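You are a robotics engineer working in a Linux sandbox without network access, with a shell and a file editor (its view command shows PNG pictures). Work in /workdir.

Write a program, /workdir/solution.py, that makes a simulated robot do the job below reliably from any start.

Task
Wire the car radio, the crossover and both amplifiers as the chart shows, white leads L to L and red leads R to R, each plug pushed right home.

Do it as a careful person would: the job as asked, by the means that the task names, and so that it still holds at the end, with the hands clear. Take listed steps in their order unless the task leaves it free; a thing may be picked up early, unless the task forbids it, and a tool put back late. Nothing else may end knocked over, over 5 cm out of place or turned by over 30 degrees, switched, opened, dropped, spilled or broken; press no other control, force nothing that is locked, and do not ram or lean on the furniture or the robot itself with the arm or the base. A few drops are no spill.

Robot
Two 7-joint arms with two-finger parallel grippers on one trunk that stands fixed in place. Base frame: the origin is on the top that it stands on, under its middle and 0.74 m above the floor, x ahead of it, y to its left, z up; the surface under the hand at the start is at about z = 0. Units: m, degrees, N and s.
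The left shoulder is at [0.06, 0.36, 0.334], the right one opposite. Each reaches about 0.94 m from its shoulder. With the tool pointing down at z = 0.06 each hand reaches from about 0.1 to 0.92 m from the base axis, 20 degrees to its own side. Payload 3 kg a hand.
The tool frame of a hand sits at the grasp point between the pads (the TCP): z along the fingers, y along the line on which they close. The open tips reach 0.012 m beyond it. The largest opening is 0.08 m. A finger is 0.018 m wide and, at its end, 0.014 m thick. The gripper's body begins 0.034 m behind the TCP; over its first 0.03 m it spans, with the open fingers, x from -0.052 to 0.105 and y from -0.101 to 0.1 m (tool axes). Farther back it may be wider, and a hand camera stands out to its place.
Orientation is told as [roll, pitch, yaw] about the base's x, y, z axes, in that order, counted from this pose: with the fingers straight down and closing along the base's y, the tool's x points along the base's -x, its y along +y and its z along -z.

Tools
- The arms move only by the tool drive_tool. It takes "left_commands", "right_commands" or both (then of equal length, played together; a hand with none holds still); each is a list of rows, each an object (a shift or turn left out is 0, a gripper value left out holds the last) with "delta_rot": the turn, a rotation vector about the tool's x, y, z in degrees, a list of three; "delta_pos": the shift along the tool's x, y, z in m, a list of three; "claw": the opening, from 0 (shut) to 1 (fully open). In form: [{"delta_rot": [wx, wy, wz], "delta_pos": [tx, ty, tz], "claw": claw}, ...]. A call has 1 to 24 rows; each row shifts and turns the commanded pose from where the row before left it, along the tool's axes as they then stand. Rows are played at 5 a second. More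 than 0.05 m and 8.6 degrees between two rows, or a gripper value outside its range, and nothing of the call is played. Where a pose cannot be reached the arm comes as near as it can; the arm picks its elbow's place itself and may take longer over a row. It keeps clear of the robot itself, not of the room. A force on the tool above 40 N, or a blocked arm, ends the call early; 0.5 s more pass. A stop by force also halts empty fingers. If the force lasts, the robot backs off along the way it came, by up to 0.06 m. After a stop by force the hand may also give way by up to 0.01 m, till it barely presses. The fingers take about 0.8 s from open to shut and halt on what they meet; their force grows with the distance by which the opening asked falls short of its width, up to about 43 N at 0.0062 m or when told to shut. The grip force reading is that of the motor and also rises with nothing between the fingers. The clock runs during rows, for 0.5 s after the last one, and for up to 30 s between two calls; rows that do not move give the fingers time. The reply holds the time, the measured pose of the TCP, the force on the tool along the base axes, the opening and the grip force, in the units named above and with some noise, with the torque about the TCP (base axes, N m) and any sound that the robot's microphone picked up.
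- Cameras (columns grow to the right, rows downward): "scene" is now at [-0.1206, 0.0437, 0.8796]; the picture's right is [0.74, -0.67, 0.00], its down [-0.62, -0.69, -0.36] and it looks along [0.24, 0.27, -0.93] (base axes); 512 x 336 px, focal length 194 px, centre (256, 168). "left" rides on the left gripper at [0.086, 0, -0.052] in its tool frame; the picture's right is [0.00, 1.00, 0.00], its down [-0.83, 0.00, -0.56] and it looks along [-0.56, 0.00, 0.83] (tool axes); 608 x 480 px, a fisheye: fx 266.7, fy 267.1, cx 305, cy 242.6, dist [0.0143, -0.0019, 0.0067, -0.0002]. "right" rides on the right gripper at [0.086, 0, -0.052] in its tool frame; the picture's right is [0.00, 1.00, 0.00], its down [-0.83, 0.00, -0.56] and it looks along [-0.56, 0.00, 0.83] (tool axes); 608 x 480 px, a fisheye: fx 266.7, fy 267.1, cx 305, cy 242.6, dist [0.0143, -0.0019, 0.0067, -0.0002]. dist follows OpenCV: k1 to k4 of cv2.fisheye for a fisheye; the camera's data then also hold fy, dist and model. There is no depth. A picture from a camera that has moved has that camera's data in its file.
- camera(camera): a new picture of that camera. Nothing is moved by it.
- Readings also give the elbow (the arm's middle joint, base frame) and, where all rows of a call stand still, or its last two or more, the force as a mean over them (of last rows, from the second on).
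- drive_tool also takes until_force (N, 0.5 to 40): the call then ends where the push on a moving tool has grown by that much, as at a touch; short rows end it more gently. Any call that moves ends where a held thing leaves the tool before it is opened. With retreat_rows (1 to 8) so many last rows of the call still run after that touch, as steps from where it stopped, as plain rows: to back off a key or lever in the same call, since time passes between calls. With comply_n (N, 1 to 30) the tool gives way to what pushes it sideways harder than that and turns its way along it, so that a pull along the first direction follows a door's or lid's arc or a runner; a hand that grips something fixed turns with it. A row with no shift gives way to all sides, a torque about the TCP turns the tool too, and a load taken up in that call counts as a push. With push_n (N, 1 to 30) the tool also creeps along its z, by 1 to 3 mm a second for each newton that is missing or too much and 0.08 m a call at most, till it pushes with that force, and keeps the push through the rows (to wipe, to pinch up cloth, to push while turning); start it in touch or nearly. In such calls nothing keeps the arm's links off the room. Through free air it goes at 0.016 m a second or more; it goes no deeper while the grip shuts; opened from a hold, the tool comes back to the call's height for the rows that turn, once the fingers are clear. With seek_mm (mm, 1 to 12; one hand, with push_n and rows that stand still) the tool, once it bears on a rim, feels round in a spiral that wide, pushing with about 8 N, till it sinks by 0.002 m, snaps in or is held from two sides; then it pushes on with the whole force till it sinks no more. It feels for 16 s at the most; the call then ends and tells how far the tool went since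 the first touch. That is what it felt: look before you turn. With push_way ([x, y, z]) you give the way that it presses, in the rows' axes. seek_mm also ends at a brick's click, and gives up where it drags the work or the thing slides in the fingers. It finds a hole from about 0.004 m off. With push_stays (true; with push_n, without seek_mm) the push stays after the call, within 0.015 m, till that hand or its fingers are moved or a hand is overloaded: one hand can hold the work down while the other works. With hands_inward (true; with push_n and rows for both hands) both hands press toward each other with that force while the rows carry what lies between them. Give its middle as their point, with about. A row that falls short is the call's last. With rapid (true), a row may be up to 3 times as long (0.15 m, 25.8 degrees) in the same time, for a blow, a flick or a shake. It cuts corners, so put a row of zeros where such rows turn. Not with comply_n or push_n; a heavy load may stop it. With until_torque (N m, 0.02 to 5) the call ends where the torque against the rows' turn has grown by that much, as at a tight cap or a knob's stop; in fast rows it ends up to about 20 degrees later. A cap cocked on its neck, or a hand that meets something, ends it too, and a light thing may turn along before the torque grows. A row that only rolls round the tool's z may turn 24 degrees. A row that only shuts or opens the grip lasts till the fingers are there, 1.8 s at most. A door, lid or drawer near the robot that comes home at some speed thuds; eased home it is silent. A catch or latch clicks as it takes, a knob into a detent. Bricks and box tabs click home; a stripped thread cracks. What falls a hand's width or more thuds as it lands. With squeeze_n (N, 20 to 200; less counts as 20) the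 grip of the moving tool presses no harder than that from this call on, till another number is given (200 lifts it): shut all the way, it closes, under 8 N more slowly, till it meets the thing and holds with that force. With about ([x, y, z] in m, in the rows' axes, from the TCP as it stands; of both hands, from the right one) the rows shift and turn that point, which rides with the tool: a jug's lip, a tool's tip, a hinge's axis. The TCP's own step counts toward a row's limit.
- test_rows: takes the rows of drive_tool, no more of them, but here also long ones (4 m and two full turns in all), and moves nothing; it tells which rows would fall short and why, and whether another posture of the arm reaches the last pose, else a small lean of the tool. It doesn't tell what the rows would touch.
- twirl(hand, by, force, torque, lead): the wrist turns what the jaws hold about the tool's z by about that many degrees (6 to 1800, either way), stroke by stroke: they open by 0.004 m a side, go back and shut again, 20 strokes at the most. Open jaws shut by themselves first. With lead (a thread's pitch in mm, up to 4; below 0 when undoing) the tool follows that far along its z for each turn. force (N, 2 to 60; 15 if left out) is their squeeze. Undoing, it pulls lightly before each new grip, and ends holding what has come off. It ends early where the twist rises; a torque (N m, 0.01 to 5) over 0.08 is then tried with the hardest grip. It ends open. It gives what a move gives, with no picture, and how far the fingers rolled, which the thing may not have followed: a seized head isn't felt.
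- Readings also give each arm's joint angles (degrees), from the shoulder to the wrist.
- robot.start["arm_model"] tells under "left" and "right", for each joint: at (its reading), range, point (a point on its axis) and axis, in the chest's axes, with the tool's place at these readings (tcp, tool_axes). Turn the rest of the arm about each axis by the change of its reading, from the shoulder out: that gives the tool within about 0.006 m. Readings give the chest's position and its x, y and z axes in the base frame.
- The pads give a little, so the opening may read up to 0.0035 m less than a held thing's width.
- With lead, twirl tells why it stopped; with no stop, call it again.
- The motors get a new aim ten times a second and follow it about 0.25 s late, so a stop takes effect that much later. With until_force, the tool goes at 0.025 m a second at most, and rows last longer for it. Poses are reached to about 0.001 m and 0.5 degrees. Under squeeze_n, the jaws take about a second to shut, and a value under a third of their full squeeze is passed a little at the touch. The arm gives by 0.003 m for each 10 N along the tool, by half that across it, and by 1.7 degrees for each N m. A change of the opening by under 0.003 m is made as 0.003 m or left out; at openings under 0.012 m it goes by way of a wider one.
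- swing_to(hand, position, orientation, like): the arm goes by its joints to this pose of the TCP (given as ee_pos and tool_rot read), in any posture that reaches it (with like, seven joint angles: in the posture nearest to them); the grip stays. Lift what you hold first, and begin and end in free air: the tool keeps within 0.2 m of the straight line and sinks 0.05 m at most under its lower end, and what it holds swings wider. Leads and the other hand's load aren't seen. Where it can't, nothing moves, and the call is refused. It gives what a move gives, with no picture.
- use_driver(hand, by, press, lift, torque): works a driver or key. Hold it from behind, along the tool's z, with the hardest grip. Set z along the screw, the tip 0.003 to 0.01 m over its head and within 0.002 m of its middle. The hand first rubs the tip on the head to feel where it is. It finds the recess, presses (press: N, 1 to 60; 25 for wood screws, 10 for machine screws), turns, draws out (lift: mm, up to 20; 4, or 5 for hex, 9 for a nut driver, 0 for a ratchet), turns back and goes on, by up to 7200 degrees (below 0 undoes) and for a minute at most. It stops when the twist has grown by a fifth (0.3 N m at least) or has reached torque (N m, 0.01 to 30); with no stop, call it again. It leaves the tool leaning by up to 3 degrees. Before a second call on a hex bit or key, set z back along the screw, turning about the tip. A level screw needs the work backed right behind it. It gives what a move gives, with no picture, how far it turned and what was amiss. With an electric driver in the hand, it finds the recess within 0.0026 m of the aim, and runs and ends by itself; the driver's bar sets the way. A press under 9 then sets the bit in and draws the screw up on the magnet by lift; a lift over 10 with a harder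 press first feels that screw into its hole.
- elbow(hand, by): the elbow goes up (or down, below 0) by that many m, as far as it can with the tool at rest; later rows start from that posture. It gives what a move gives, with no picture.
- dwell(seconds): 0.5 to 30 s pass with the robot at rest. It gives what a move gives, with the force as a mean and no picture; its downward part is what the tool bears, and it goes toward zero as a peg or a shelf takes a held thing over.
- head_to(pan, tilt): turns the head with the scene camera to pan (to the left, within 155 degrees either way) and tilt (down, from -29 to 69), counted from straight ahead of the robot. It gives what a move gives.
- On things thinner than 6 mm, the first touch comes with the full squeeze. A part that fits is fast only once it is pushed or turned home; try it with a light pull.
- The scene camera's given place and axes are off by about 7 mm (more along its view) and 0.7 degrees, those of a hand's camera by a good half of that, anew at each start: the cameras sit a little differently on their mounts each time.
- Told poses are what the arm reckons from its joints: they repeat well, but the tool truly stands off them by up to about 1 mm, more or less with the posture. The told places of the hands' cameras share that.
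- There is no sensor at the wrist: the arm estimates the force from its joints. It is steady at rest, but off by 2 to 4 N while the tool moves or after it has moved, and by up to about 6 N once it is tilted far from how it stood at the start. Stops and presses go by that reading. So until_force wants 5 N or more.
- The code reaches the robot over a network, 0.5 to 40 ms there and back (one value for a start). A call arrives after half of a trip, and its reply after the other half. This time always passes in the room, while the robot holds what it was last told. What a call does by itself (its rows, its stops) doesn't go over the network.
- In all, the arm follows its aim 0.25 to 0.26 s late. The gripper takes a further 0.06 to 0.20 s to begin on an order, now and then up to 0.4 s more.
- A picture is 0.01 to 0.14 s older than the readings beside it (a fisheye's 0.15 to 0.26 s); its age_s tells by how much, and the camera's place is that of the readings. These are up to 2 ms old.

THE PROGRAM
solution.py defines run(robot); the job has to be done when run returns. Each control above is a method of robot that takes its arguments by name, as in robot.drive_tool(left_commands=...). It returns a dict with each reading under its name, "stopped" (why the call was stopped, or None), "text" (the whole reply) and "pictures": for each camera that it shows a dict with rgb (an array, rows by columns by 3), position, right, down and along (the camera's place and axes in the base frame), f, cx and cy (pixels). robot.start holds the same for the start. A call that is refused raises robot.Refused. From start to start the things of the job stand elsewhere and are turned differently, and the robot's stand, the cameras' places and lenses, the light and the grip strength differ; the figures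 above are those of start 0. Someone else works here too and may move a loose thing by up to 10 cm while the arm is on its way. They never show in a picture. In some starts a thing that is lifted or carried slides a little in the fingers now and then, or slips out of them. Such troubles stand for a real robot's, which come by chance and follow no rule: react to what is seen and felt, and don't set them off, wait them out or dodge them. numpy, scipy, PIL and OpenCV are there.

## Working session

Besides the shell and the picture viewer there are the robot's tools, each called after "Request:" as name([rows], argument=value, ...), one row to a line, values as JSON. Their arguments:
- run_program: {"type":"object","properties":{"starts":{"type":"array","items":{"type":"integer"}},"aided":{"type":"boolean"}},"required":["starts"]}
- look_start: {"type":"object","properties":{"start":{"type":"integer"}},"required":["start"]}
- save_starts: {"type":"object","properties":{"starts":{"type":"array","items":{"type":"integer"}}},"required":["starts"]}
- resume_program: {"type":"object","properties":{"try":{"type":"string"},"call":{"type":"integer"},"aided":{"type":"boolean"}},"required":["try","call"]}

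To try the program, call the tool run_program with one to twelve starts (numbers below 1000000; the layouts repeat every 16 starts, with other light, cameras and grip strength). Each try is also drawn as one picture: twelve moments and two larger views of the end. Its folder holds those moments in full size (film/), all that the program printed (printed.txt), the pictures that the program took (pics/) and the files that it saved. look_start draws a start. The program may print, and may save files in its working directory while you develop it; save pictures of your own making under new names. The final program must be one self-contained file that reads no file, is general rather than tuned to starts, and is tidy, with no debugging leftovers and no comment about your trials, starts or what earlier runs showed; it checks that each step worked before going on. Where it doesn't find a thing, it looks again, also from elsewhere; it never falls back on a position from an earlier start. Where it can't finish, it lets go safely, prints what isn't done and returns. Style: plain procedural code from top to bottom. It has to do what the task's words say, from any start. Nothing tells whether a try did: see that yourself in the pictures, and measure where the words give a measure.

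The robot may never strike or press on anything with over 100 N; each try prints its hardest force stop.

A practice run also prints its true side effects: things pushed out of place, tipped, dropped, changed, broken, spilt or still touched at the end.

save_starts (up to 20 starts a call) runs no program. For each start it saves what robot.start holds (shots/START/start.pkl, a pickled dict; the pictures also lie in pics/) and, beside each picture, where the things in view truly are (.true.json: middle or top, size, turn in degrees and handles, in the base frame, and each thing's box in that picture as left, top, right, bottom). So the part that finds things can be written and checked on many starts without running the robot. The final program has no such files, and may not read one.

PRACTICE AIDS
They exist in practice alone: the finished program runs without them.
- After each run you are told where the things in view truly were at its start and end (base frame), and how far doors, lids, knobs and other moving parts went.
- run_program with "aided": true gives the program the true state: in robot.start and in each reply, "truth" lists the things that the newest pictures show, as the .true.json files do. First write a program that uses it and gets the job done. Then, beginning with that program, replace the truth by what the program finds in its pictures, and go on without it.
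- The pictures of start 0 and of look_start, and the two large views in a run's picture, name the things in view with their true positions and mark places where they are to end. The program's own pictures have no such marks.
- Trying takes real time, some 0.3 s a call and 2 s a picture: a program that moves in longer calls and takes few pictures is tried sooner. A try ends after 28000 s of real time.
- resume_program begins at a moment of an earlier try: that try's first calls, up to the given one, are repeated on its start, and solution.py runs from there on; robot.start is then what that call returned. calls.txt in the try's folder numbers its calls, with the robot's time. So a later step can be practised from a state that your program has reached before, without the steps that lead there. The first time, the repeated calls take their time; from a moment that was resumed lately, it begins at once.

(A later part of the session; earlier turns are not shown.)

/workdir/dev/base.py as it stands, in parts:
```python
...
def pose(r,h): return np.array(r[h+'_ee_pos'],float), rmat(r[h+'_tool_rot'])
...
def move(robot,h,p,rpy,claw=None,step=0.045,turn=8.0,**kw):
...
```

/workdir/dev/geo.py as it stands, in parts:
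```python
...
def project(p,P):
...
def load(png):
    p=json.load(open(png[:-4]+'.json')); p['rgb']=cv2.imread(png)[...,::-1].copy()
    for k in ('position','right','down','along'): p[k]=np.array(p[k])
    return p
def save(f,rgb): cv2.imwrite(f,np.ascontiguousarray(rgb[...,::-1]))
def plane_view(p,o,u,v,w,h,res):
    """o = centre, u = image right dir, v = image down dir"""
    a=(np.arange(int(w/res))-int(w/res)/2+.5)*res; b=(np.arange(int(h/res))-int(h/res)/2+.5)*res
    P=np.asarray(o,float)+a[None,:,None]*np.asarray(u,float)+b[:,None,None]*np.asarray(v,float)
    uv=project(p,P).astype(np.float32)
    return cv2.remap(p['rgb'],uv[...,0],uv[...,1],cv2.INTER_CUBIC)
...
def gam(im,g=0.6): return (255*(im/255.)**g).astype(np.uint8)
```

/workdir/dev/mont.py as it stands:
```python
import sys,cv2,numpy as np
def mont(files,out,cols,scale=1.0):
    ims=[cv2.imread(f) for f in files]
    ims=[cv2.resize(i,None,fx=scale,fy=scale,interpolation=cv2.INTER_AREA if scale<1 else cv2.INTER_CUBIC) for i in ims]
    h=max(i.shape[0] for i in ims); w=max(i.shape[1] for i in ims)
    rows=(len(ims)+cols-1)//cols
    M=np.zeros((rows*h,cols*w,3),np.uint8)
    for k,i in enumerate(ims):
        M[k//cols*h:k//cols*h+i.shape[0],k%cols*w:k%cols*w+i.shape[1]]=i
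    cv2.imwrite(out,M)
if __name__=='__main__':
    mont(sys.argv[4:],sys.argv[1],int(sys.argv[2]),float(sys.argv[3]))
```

View /workdir/tmp/a.png

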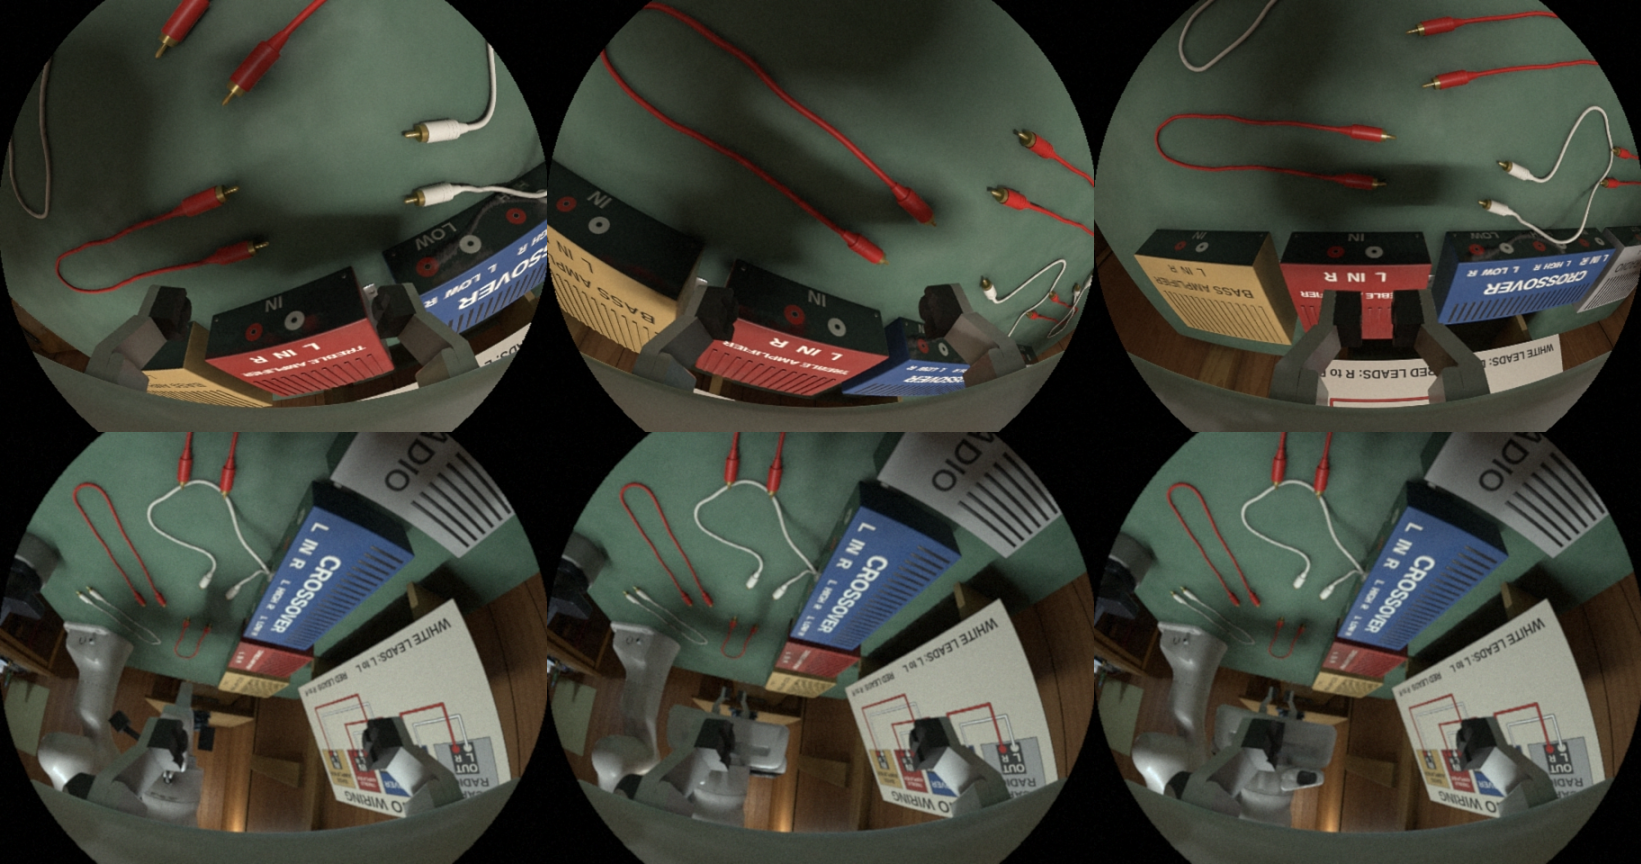

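View /workdir/runs/004_start2/film.png

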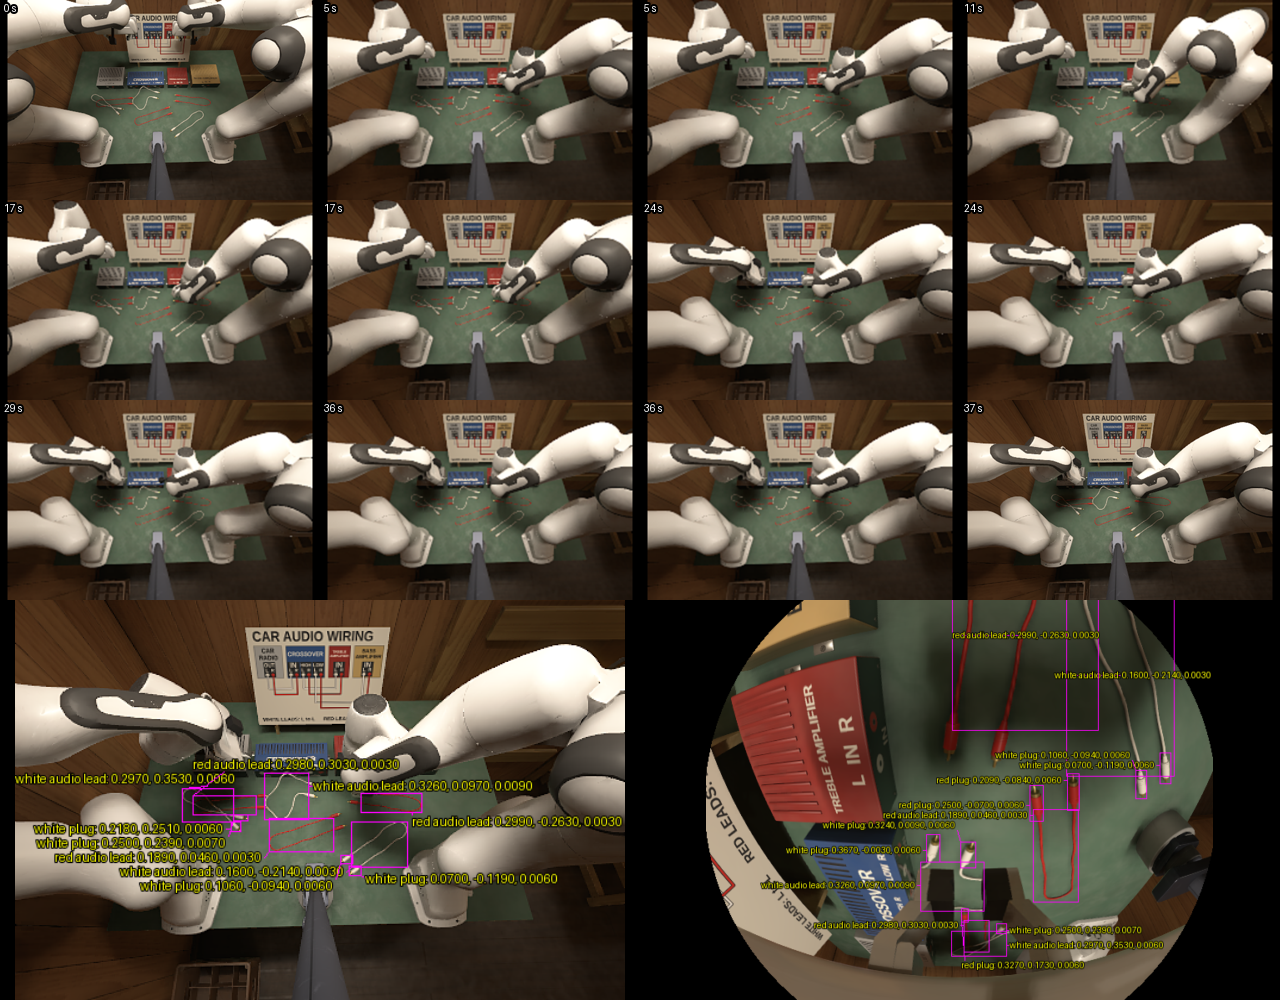

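```bash
cd /workdir; cat > dev/cal1.py <<'E'
import sys; sys.path.insert(0,'dev')
from geo import *
from scipy.optimize import least_squares
from scipy.spatial.transform import Rotation as Rot
def ring_fit(p,c,col,search=0.012,n=np.array([1.,0,0])):
    res=0.0003; u=np.array([n[1],-n[0],0]); v=np.array([0,0,-1.])
    im=plane_view(p,c,u,v,2*search+0.026,2*search+0.026,res).astype(np.float32)
    f=im[...,0]-im[...,1] if col=='r' else im.min(-1)
    k=int(0.012/res); yy,xx=np.mgrid[-k:k+1,-k:k+1]*res; r=np.hypot(xx,yy)
    T=cv2.GaussianBlur(((r<0.0085)&(r>0.0025)).astype(np.float32),(0,0),1.5)
    m=cv2.matchTemplate(f,T,cv2.TM_CCOEFF_NORMED)
    _,s,_,(j,i)=cv2.minMaxLoc(m)
    if not(0<i<m.shape[0]-1 and 0<j<m.shape[1]-1): return None,0
    di=.5*(m[i-1,j]-m[i+1,j])/(m[i-1,j]-2*m[i,j]+m[i+1,j]); dj=.5*(m[i,j-1]-m[i,j+1])/(m[i,j-1]-2*m[i,j]+m[i,j+1])
    N=im.shape[0]
    X=c+u*(j+dj+k-N/2+.5)*res+v*(i+di+k-N/2+.5)*res
    return project(p,X),s
def corr(p,e):
    C=np.stack([p['right'],p['down'],p['along']],1)
    q=dict(p); q['position']=p['position']+C@e[:3]; C=C@Rot.from_rotvec(e[3:]).as_matrix()
    q['right'],q['down'],q['along']=C.T
    return q
if __name__=='__main__':
    D='runs/004_start2/pics/'
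    P=[load(D+k+'_right.png') for k in ['013','016','020','023','027','030']]
    S=[([0.402,0.005,0.031],'w'),([0.402,-0.033,0.031],'r'),([0.402,-0.123,0.031],'w'),([0.402,-0.161,0.031],'r'),([0.402,-0.293,0.031],'w'),([0.402,-0.331,0.031],'r')]
    X=np.array([s[0] for s in S]); e=np.zeros(6)
    for it in range(3):
        obs=[]
        for i,p in enumerate(P):
            for j,(c,col) in enumerate(S):
                uv,s=ring_fit(corr(p,e),X[j],col,0.012 if it==0 else 0.004)
                if s>0.75: obs.append((i,j,uv,s))
        def f(x):
            Q=[corr(p,x[:6]) for p in P]; Y=x[6:].reshape(-1,3)
            return np.concatenate([project(Q[i],Y[j])-uv for i,j,uv,s in obs]+[x[:3]/0.004*.3,x[3:6]/0.007*.3,(Y-X).ravel()])
        r=least_squares(f,np.r_[e,X.ravel()],loss='soft_l1',f_scale=0.5,x_scale=0.001)
        e=r.x[:6]; X=r.x[6:].reshape(-1,3)
        print(len(obs),e[:3]*1000,np.degrees(e[3:]))
    print(np.round(X,4))
    for o,rr in zip(obs,r.fun[:2*len(obs)].reshape(-1,2)): print(o[0],o[1],round(o[3],2),np.round(rr,2),end='; ')
    ims=[gam(plane_view(corr(P[k],e),[X[2,0],y,0.03],[0,-1,0],[0,0,-1],0.28,0.08,0.0002)) for k,y in [(0,-0.25),(3,-0.06)]]
    for im in ims: im[::25,::5]=255
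    save('tmp/a.png',np.vstack(ims))
E
python3 dev/cal1.py
```

```text
15 [-3.20591113  4.92006417  3.63932364] [-0.20464383  0.03461934  0.25029556]
15 [-2.96910669  4.76105421  3.53468134] [-0.26290409 -0.04607668  0.31735034]
15 [-3.01218239  4.7916068   3.55145901] [-0.25986352 -0.03666291  0.31075477]
[[ 0.402   0.005   0.031 ]
 [ 0.402  -0.033   0.031 ]
 [ 0.4001 -0.1285  0.0362]
 [ 0.3999 -0.1647  0.0363]
 [ 0.402  -0.293   0.031 ]
 [ 0.3995 -0.3185  0.0362]]
0 2 0.97 [ 0.26 -0.02]; 0 3 0.96 [0.19 0.01]; 0 5 0.77 [ 0.05 -0.22]; 1 2 0.91 [-0.16  0.07]; 2 2 0.87 [-0.2  -0.16]; 2 3 0.93 [0.28 0.  ]; 2 5 0.85 [ 0.03 -0.16]; 3 2 0.97 [ 0.06 -0.04]; 3 3 0.96 [-0.14  0.05]; 4 2 0.97 [0.23 0.07]; 4 3 0.92 [-0.13 -0.17]; 4 5 0.85 [-0.14  0.15]; 5 2 0.97 [-0.07  0.18]; 5 3 0.96 [-0.25  0.1 ]; 5 5 0.8 [0.02 0.2 ]; 
```

View /workdir/tmp/a.png

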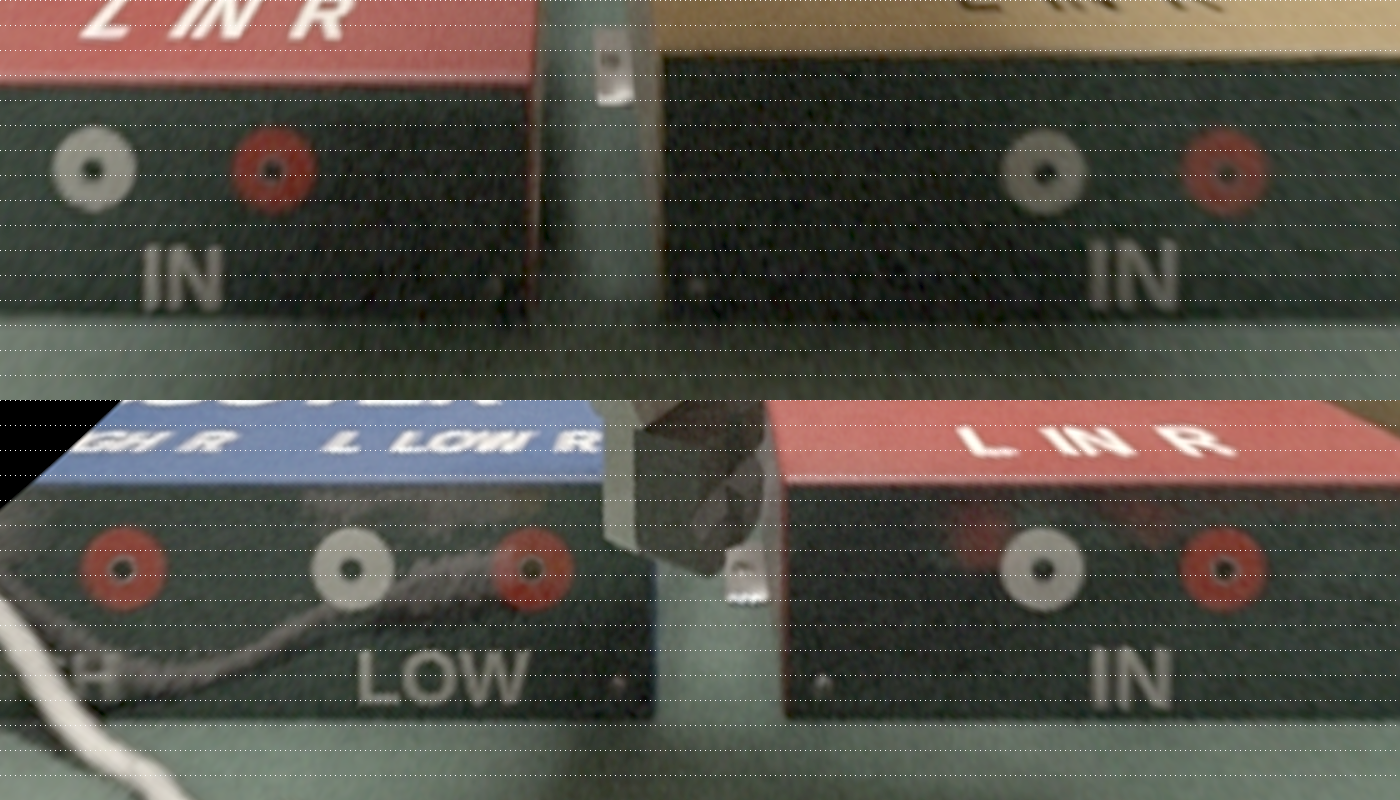

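```bash
cd /workdir; python3 - <<'E'
import sys,re; sys.path.insert(0,'dev')
src=open('dev/cal1.py').read().replace("(Y-X).ravel()])","(Y-X).ravel(),(Y[:,2]-0.030)*3000])").replace("([0.402,0.005,0.031],'w'),([0.402,-0.033,0.031],'r'),([0.402,-0.123,0.031],'w'),([0.402,-0.161,0.031],'r'),([0.402,-0.293,0.031],'w'),([0.402,-0.331,0.031],'r')","([0.402,0.008,0.031],'w'),([0.402,-0.028,0.031],'r'),([0.402,-0.128,0.031],'w'),([0.402,-0.164,0.031],'r'),([0.402,-0.283,0.031],'w'),([0.402,-0.319,0.031],'r')")
exec(src)
print(e)
ims=[gam(plane_view(corr(P[k],e),[0.31,-0.13,0.006],[0,-1,0],[-1,0,0],0.08,0.08,0.0002)) for k in (2,3,4,5)]
for im in ims: im[::50,::5]=255; im[::5,::50]=255
save('tmp/a.png',np.hstack(ims))
E
```

```text
18 [-3.19616593  1.52006164  8.64674612] [-0.17342555  0.03748002  0.25572177]
25 [-2.95421165  1.51363034  8.64453776] [-0.19108714  0.01424651  0.28322879]
25 [-2.95675578  1.50537603  8.6541654 ] [-0.19304639  0.01765277  0.28217148]
[[ 0.4004  0.0098  0.03  ]
 [ 0.4003 -0.0262  0.03  ]
 [ 0.4001 -0.1283  0.03  ]
 [ 0.3999 -0.1644  0.03  ]
 [ 0.402  -0.283   0.03  ]
 [ 0.3996 -0.3182  0.03  ]]
0 0 0.94 [0.32 0.07]; 0 1 0.9 [ 0.31 -0.07]; 0 2 0.97 [0.22 0.01]; 0 3 0.96 [0.15 0.04]; 0 5 0.77 [ 0.12 -0.19]; 1 1 0.93 [-0.11 -0.1 ]; 1 2 0.91 [-0.18 -0.01]; 2 0 0.96 [-0.06 -0.2 ]; 2 2 0.87 [-0.12 -0.22]; 2 3 0.93 [ 0.39 -0.12]; 2 5 0.84 [-0.07 -0.2 ]; 3 0 0.95 [0.06 0.1 ]; 3 1 0.97 [0.02 0.19]; 3 2 0.97 [ 0.   -0.13]; 3 3 0.96 [-0.15 -0.05]; 4 0 0.97 [-0.01 -0.11]; 4 1 0.94 [0.11 0.04]; 4 2 0.97 [0.13 0.2 ]; 4 3 0.92 [-0.23 -0.12]; 4 5 0.85 [-0.14  0.21]; 5 0 0.95 [-0.14  0.08]; 5 1 0.94 [-0.13  0.06]; 5 2 0.97 [-0.08  0.21]; 5 3 0.96 [-0.22  0.12]; 5 5 0.8 [-0.04  0.23]; [-0.00295676  0.00150538  0.00865417 -0.0033693   0.0003081   0.00492482]
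```

View /workdir/tmp/a.png

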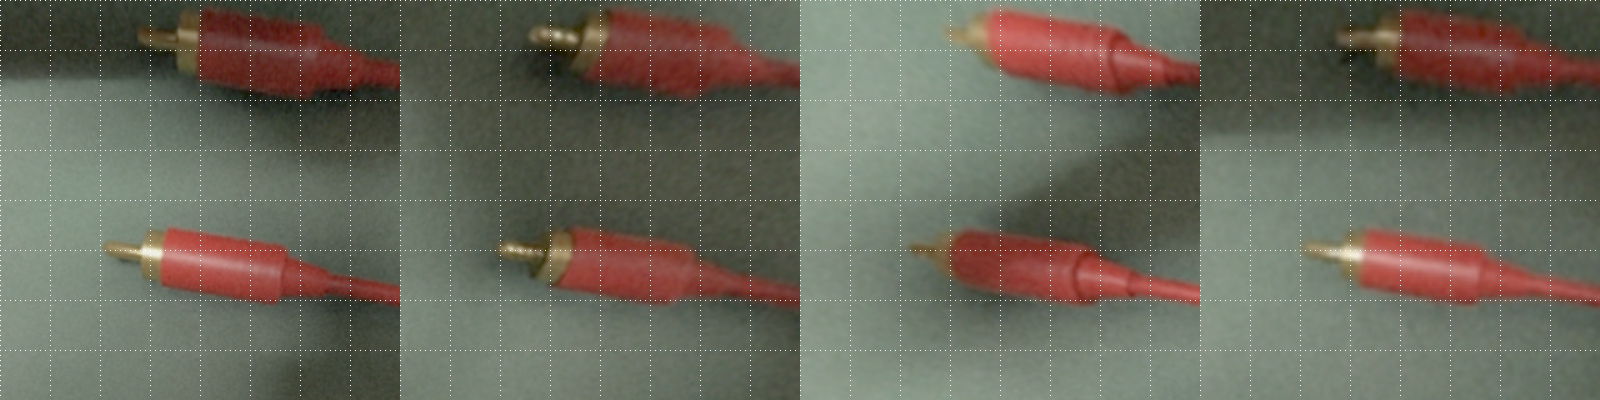

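```bash
cd /workdir; cat >> dev/base.py <<'E'
def shot(robot,c):
    S['r']=robot.dwell(seconds=0.5)
    return robot.camera(camera=c)['pictures'][c]
def cmd(robot,h,rows,**kw):
    r=S['r']=robot.drive_tool(**{h+'_commands':rows},**kw)
    print(h,'cmd got',r[h+'_ee_pos'],r[h+'_tool_rot'],'F',r[h+'_force'],'w',r[h+'_width'],r[h+'_gripper_force'],'stop',r['stopped'],'t',r['clock'],{k:v for k,v in r.items() if not k.startswith(('left','right','chest','head','text','pict','clock','stopped','truth'))})
    return r
E
cat > dev/e1.py <<'E'
def run(robot):
    S['r']=robot.start; h='right'
    move(robot,'left',[0.40,0.35,0.3],[0,0,0])
    move(robot,h,[0.2965,-0.1367,0.10],[0,0,81.4],claw=0.35)
    move(robot,h,[0.2965,-0.1367,0.04],[0,0,81.4])
    shot(robot,h)
    move(robot,h,[0.2965,-0.1367,0.013],[0,0,81.4],step=0.01)
    shot(robot,h)
    cmd(robot,h,[{'claw':0}])
    shot(robot,h)
    move(robot,h,[0.2965,-0.1367,0.05],[0,0,81.4],step=0.02)
    shot(robot,h)
    move(robot,h,[0.35,-0.1644,0.037],[0,0,0],turn=6)
    shot(robot,h)
    move(robot,h,[0.370,-0.1644,0.037],[0,0,0],step=0.01)
    shot(robot,h)
    for k in range(8):
        r=cmd(robot,h,[{'delta_pos':[-0.001,0,0]},{'delta_pos':[-0.001,0,0]},{},{},{}])
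        if abs(r[h+'_force'][0])>25: break
    shot(robot,h)
    cmd(robot,h,[{'claw':0.35}])
    p,R=pose(S['r'],h)
    move(robot,h,p+[0,0,0.05],R,step=0.02)
    move(robot,h,[0.38,-0.16,0.10],[0,0,80],claw=1)
    shot(robot,h)
    move(robot,h,[0.36,-0.16,0.25],[0,20,0])
    shot(robot,h)
E
cat dev/base.py dev/e1.py > solution.py
```

```text
(no output)
```

Request:
run_program(starts=[2])

```text
start 2: the program ran to its end; ended at 40 s after 37 calls; force stops 0; side effects: none; picture: runs/005_start2/film.png
truly, at the start (base frame, m): white audio lead middle [0.297, 0.353, 0.006]; white plug middle [0.218, 0.251, 0.006], turned -45.0 degrees; white plug middle [0.25, 0.239, 0.007], turned 10.0 degrees; red audio lead middle [0.298, 0.303, 0.003]; red plug middle [0.284, 0.174, 0.006], turned -2.0 degrees; red plug middle [0.327, 0.173, 0.006], turned -3.0 degrees; white audio lead middle [0.326, 0.097, 0.009]; white plug middle [0.324, 0.009, 0.006], turned -45.0 degrees; white plug middle [0.367, -0.003, 0.006], turned -21.0 degrees; red audio lead middle [0.189, 0.046, 0.003]; red plug middle [0.209, -0.084, 0.006], turned -149.0 degrees; red plug middle [0.25, -0.07, 0.006], turned 6.0 degrees; white audio lead middle [0.16, -0.214, 0.003]; white plug middle [0.07, -0.119, 0.006], turned 21.0 degrees; white plug middle [0.106, -0.094, 0.006], turned 21.0 degrees; red audio lead middle [0.299, -0.263, 0.003]
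truly, at the end (base frame, m): white audio lead middle [0.297, 0.353, 0.006]; white plug middle [0.218, 0.251, 0.006], turned -45.0 degrees; white plug middle [0.25, 0.239, 0.007], turned 10.0 degrees; red audio lead middle [0.298, 0.303, 0.003]; red plug middle [0.284, 0.174, 0.006], turned -2.0 degrees; red plug middle [0.327, 0.173, 0.006], turned -3.0 degrees; white audio lead middle [0.326, 0.097, 0.009]; white plug middle [0.324, 0.009, 0.006], turned -45.0 degrees; white plug middle [0.367, -0.003, 0.006], turned -21.0 degrees; red audio lead middle [0.189, 0.046, 0.003]; red plug middle [0.209, -0.084, 0.006], turned -149.0 degrees; red plug middle [0.25, -0.07, 0.006], turned 6.0 degrees; white audio lead middle [0.16, -0.214, 0.003]; white plug middle [0.07, -0.119, 0.006], turned 21.0 degrees; white plug middle [0.106, -0.094, 0.006], turned 18.0 degrees; red audio lead middle [0.287, -0.247, 0.004]
0.1005] [-0.1, -0.1, 81.4] F [0.6, -1.8, 0.8] w 0.0275 q [30.9, -5.0, 13.7, 169.5, 4.5, 15.3, -41.2] stop None t 4.3 []
right -> [ 0.2965 -0.1367  0.04  ] got [0.2965, -0.1357, 0.0398] [0.0, 0.2, 81.4] F [0.3, -2.5, 1.2] w 0.0275 q [35.7, 11.4, 3.1, 166.3, -17.2, 2.6, -25.4] stop None t 5.2 []
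right -> [ 0.2965 -0.1367  0.013 ] got [0.2963, -0.137, 0.0126] [0.0, 0.2, 81.4] F [0.2, -1.4, 0.8] w 0.0275 q [41.8, 18.5, -3.3, 164.5, -18.9, -2.9, -23.7] stop None t 7.3 []
right cmd got [0.2963, -0.137, 0.0127] [0.0, 0.1, 81.4] F [0.3, -1.4, 0.8] w 0.0106 38.3 stop None t 9.4 {}
right -> [ 0.2965 -0.1367  0.05  ] got [0.2967, -0.1376, 0.0499] [0.0, 0.2, 81.3] F [1.0, -1.6, -0.5] w 0.0106 q [31.3, 8.7, 7.6, 167.1, -15.6, 4.5, -26.9] stop None t 11.4 []
right -> [ 0.35   -0.1644  0.037 ] got [0.3501, -0.1649, 0.0378] [0.3, -0.2, 0.3] F [0.4, -1.1, -0.4] w 0.0106 q [39.7, 13.5, -2.7, 162.7, 11.7, 3.5, 25.1] stop None t 15.7 []
right -> [ 0.37   -0.1644  0.037 ] got [0.3701, -0.1643, 0.0369] [0.2, 0.4, -0.1] F [-0.3, -0.7, 0.2] w 0.0106 q [37.9, 14.9, -3.1, 159.5, 11.3, 6.0, 23.8] stop None t 17.8 []
right cmd got [0.3722, -0.1642, 0.0371] [0.2, 0.3, -0.1] F [0.5, 0.4, -0.4] w 0.0106 38.4 stop None t 20.4 {}
right cmd got [0.373, -0.164, 0.0368] [0.2, 0.4, -0.1] F [-2.5, 0.5, 0.7] w 0.0106 37.7 stop None t 21.9 {}
right cmd got [0.3731, -0.1641, 0.0366] [0.1, 0.6, 0.1] F [-8.4, 0.9, 2.1] w 0.0106 37.9 stop None t 23.4 {}
right cmd got [0.3731, -0.1641, 0.0363] [-0.1, 0.6, 0.0] F [-14.1, 0.6, 3.2] w 0.0106 37.9 stop None t 24.9 {}
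right cmd got [0.3732, -0.1643, 0.0362] [-0.2, 0.9, 0.1] F [-18.7, 1.0, 2.5] w 0.0106 38.3 stop None t 26.4 {}
right cmd got [0.3733, -0.1646, 0.0359] [-0.2, 1.1, 0.2] F [-24.1, 1.6, 3.7] w 0.0106 37.6 stop None t 27.9 {}
right cmd got [0.3746, -0.1645, 0.0344] [-0.3, 1.2, 0.1] F [-25.8, 0.0, 3.2] w 0.0106 37.8 stop None t 29.4 {}
right cmd got [0.3744, -0.1644, 0.0341] [-0.3, 1.3, 0.1] F [0.8, -0.6, 0.9] w 0.0275 0.1 stop None t 31.8 {}
right -> [ 0.3744 -0.1644  0.0841] got [0.383, -0.1644, 0.0868] [0.1, 0.2, -0.3] F [0.1, -1.8, 0.2] w 0.0275 q [41.3, 4.8, -9.4, 159.8, 3.8, 15.6, 28.6] stop None t 33.0 []
right -> [ 0.38 -0.16  0.1 ] got [0.38, -0.1604, 0.1002] [0.3, 0.3, 80.0] F [1.2, -1.0, -1.4] w 0.0796 q [34.7, 1.9, -2.7, 160.0, 0.2, 18.5, -48.1] stop None t 35.7 []
right -> [ 0.36 -0.16  0.25] got [0.3589, -0.1604, 0.2495] [0.2, 19.9, 0.1] F [2.3, -2.3, -0.6] w 0.0796 q [31.3, -16.1, -2.1, 147.0, 10.0, 66.8, 23.9] stop None t 39.4 []
```

```bash
cd /workdir; D=$(ls -d runs/* | tail -1); head -12 $D/printed.txt | cut -c1-250; python3 dev/mont.py tmp/a.png 3 0.9 $(ls $D/pics/*.png | grep -v 000_)
```

```text
left -> [0.4  0.35 0.3 ] got [0.3996, 0.3503, 0.2999] [-0.2, -0.1, -0.1] F [0.4, -1.7, 0.6] w 0.0799 q [5.0, -36.0, -3.4, 157.6, -2.1, 58.2, 3.3] stop None t 1.6 []
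right -> [ 0.2965 -0.1367  0.1   ] got [0.2961, -0.1373, 0.1005] [-0.1, -0.1, 81.4] F [0.6, -1.8, 0.8] w 0.0275 q [30.9, -5.0, 13.7, 169.5, 4.5, 15.3, -41.2] stop None t 4.3 []
right -> [ 0.2965 -0.1367  0.04  ] got [0.2965, -0.1357, 0.0398] [0.0, 0.2, 81.4] F [0.3, -2.5, 1.2] w 0.0275 q [35.7, 11.4, 3.1, 166.3, -17.2, 2.6, -25.4] stop None t 5.2 []
right -> [ 0.2965 -0.1367  0.013 ] got [0.2963, -0.137, 0.0126] [0.0, 0.2, 81.4] F [0.2, -1.4, 0.8] w 0.0275 q [41.8, 18.5, -3.3, 164.5, -18.9, -2.9, -23.7] stop None t 7.3 []
right cmd got [0.2963, -0.137, 0.0127] [0.0, 0.1, 81.4] F [0.3, -1.4, 0.8] w 0.0106 38.3 stop None t 9.4 {}
right -> [ 0.2965 -0.1367  0.05  ] got [0.2967, -0.1376, 0.0499] [0.0, 0.2, 81.3] F [1.0, -1.6, -0.5] w 0.0106 q [31.3, 8.7, 7.6, 167.1, -15.6, 4.5, -26.9] stop None t 11.4 []
right -> [ 0.35   -0.1644  0.037 ] got [0.3501, -0.1649, 0.0378] [0.3, -0.2, 0.3] F [0.4, -1.1, -0.4] w 0.0106 q [39.7, 13.5, -2.7, 162.7, 11.7, 3.5, 25.1] stop None t 15.7 []
right -> [ 0.37   -0.1644  0.037 ] got [0.3701, -0.1643, 0.0369] [0.2, 0.4, -0.1] F [-0.3, -0.7, 0.2] w 0.0106 q [37.9, 14.9, -3.1, 159.5, 11.3, 6.0, 23.8] stop None t 17.8 []
right cmd got [0.3722, -0.1642, 0.0371] [0.2, 0.3, -0.1] F [0.5, 0.4, -0.4] w 0.0106 38.4 stop None t 20.4 {}
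right cmd got [0.373, -0.164, 0.0368] [0.2, 0.4, -0.1] F [-2.5, 0.5, 0.7] w 0.0106 37.7 stop None t 21.9 {}
right cmd got [0.3731, -0.1641, 0.0366] [0.1, 0.6, 0.1] F [-8.4, 0.9, 2.1] w 0.0106 37.9 stop None t 23.4 {}
right cmd got [0.3731, -0.1641, 0.0363] [-0.1, 0.6, 0.0] F [-14.1, 0.6, 3.2] w 0.0106 37.9 stop None t 24.9 {}
```

View /workdir/tmp/a.png

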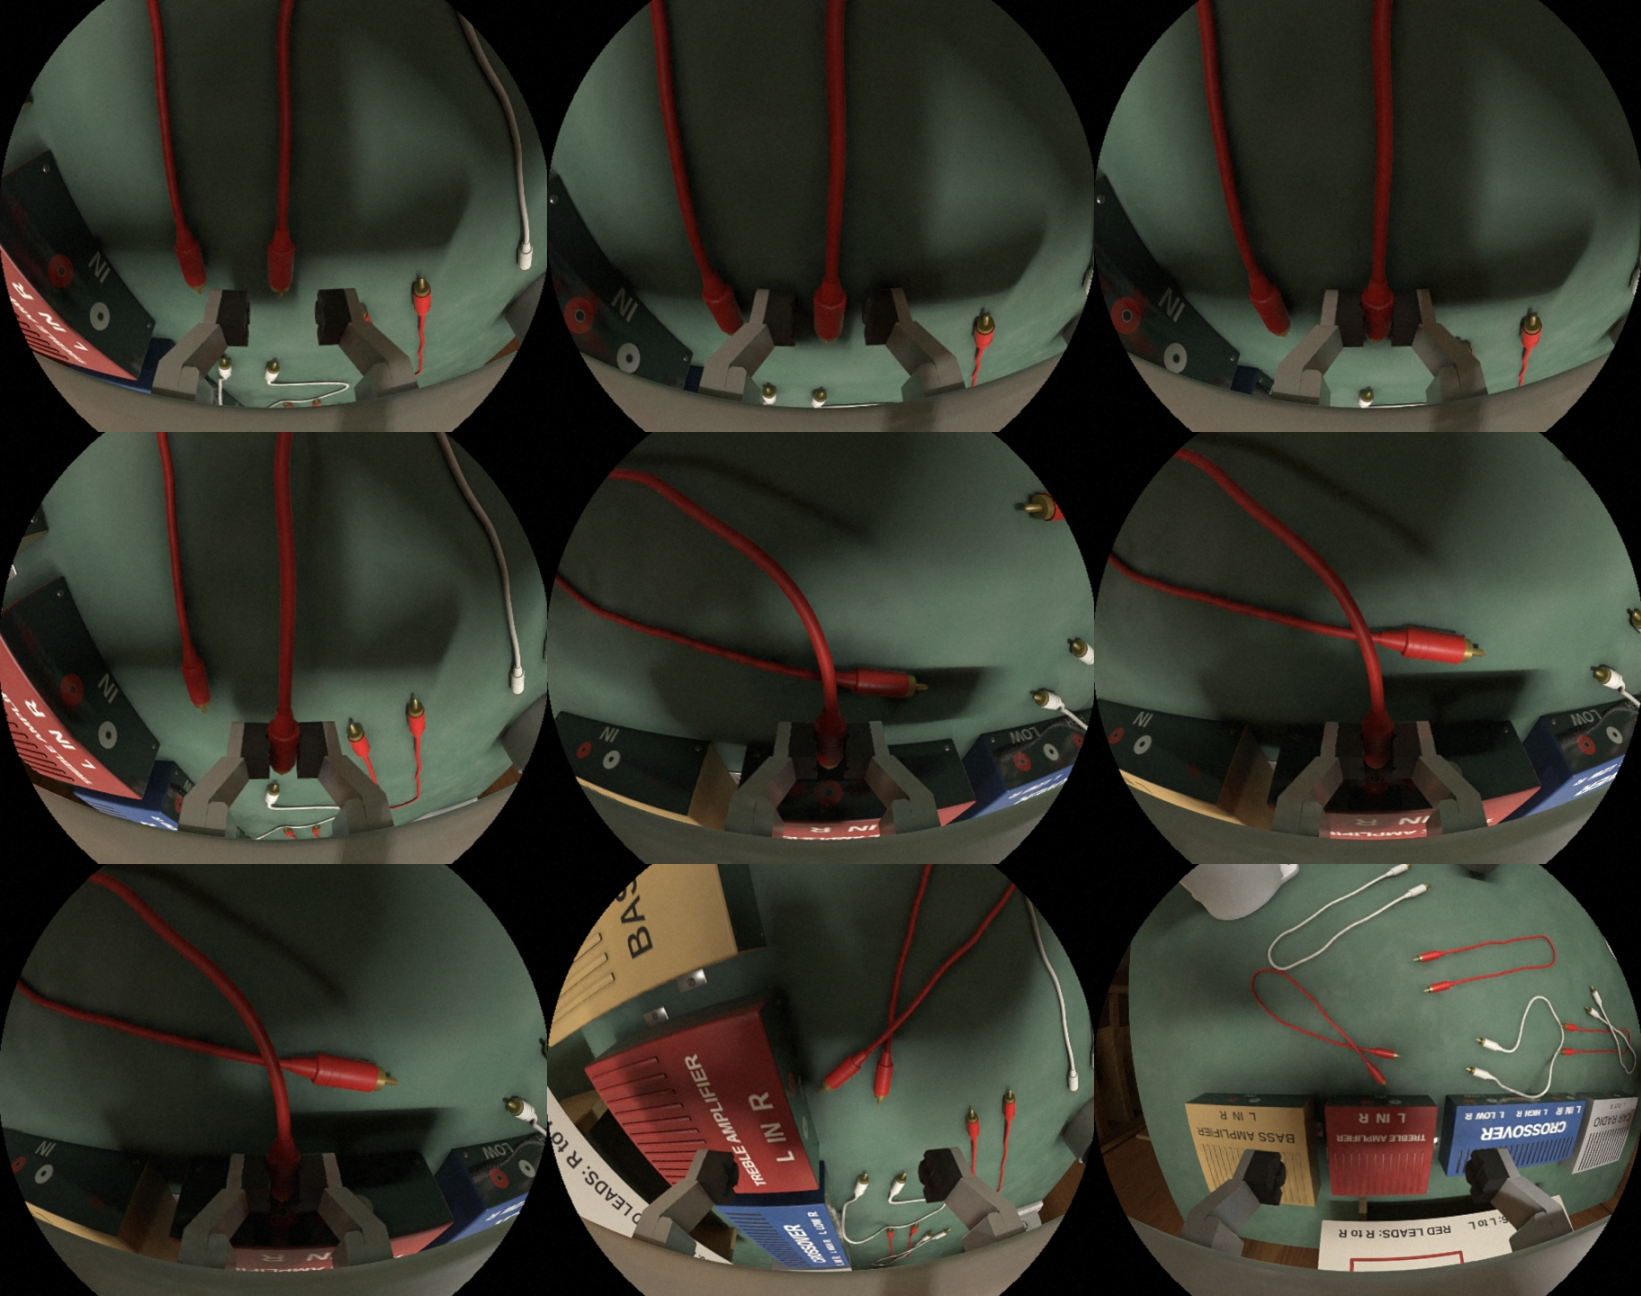

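```bash
cd /workdir; cat > dev/z1.py <<'E'
import sys; sys.path.insert(0,'dev')
from cal1 import *
import glob
e=np.array([-0.00295676,0.00150538,0.00865417,-0.0033693,0.0003081,0.00492482])
F=sorted(f for f in glob.glob('runs/005_start2/pics/*_right.png') if '000' not in f.split('/')[-1])
T=[(2,[0.2963,-0.137,0.0127],[0.0,0.1,81.4]),(3,[0.2967,-0.1376,0.0499],[0,0.2,81.3]),(4,[0.3501,-0.1649,0.0378],[0.3,-0.2,0.3]),(5,[0.3701,-0.1643,0.0369],[0.2,0.4,-0.1]),(6,[0.3746,-0.1645,0.0344],[-0.3,1.2,0.1])]
R0=np.diag([-1.,1.,-1.]); out=[];out2=[]
for k,t,rpy in T:
    p=corr(load(F[k]),e); R=Rot.from_euler('xyz',rpy,degrees=True).as_matrix()@R0
    x0,y0,w,h,s=275,290,80,130,4.5
    im=cv2.resize(gam(np.clip(p['rgb'][y0:y0+h,x0:x0+w]*1.6,0,255),0.6),None,fx=s,fy=s,interpolation=cv2.INTER_CUBIC); out2.append(im.copy())
    def draw(P,c):
        uv=(project(p,P)-[x0,y0]+.5)*s-.5
        cv2.polylines(im,[np.int32(uv*16)],True,c,1,cv2.LINE_AA,4)
    a=np.linspace(0,2*np.pi,40)
    for xx,r in [(-0.026,0.0005),(-0.017,0.00475),(-0.013,0.006),(0.011,0.006),(0.02,0.0025)]:
        draw(t+np.stack([a*0+xx,r*np.cos(a),0.007+r*np.sin(a)],1)@R.T,(255,255,0))
    for r in (0.008,0.002): draw(np.array([0.3999,-0.1644,0.030])+np.stack([a*0,r*np.cos(a),r*np.sin(a)],1),(0,255,255))
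    out.append(im)
save('tmp/a.png',np.vstack([np.hstack(out2),np.hstack(out)]))
E
python3 dev/z1.py
```

```text
(no output)
```

View /workdir/tmp/a.png

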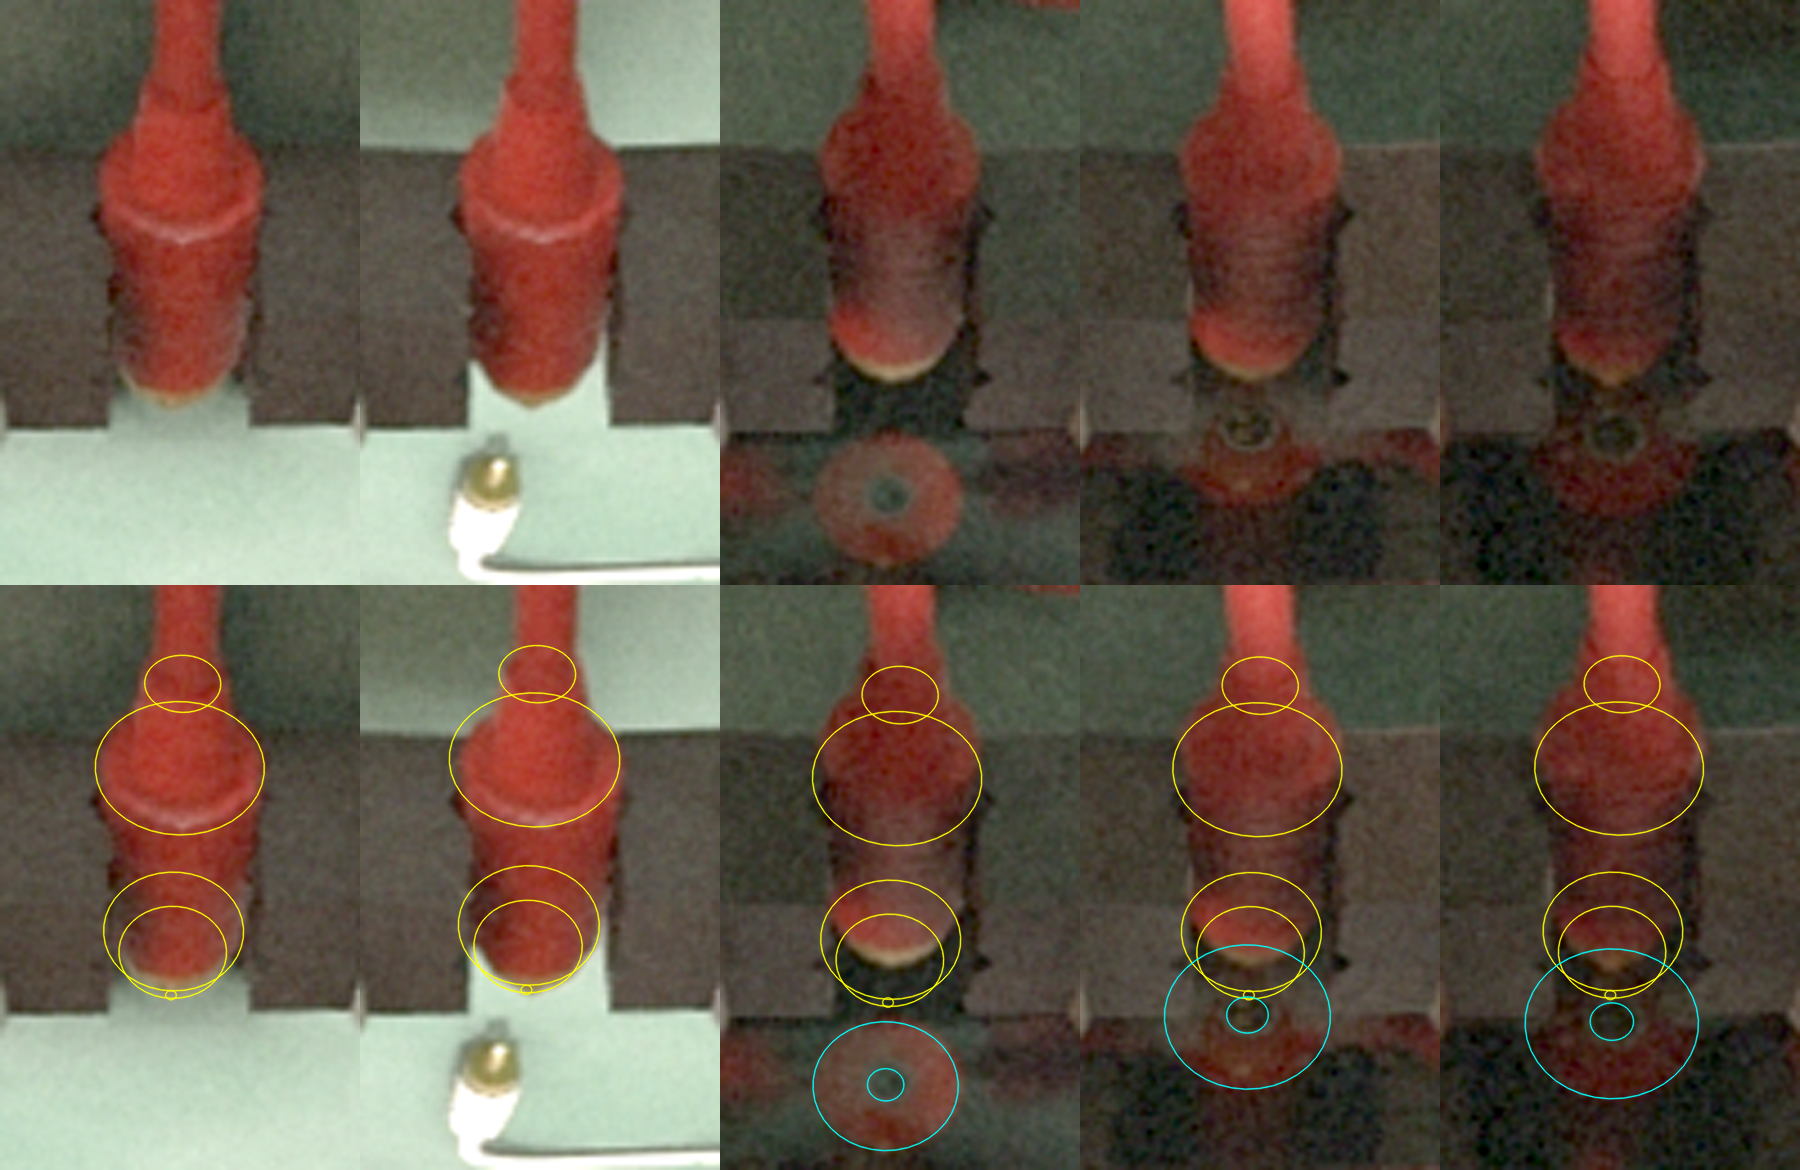

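```bash
cd /workdir; sed -n 14,24p runs/005_start2/calls.txt; cat > dev/e1.py <<'E'
def run(robot):
    S['r']=robot.start; h='right'
    if 'right_ee_pos' not in S['r']: S['r']=robot.dwell(seconds=0.5)
    cmd(robot,h,[{'delta_pos':[0,0,-0.0028]},{},{}])
    shot(robot,h)
    for k in range(16):
        r=cmd(robot,h,[{'delta_pos':[-0.0015,0,0]},{},{},{}])
        if abs(r[h+'_force'][0])>25: break
    shot(robot,h)
    for k in range(8):
        r=cmd(robot,h,[{'delta_pos':[0.0015,0,0]},{},{},{}])
        if r[h+'_force'][0]>3: break
    cmd(robot,h,[{'claw':0.35}])
    shot(robot,h)
    p,R=pose(S['r'],h)
    move(robot,h,p+[0,0,0.05],R,step=0.02)
    move(robot,h,[0.38,-0.16,0.08],[0,0,80],claw=1)
    shot(robot,h)
    move(robot,h,[0.36,-0.16,0.25],[0,20,0])
    shot(robot,h)
E
cat dev/base.py dev/e1.py > solution.py
```

```text
14 12.4 s camera
15 15.7 s drive_tool
16 16.7 s dwell
17 16.7 s camera
18 17.8 s drive_tool
19 18.8 s dwell
20 18.8 s camera
21 20.4 s drive_tool
22 21.9 s drive_tool
23 23.4 s drive_tool
24 24.9 s drive_tool
```

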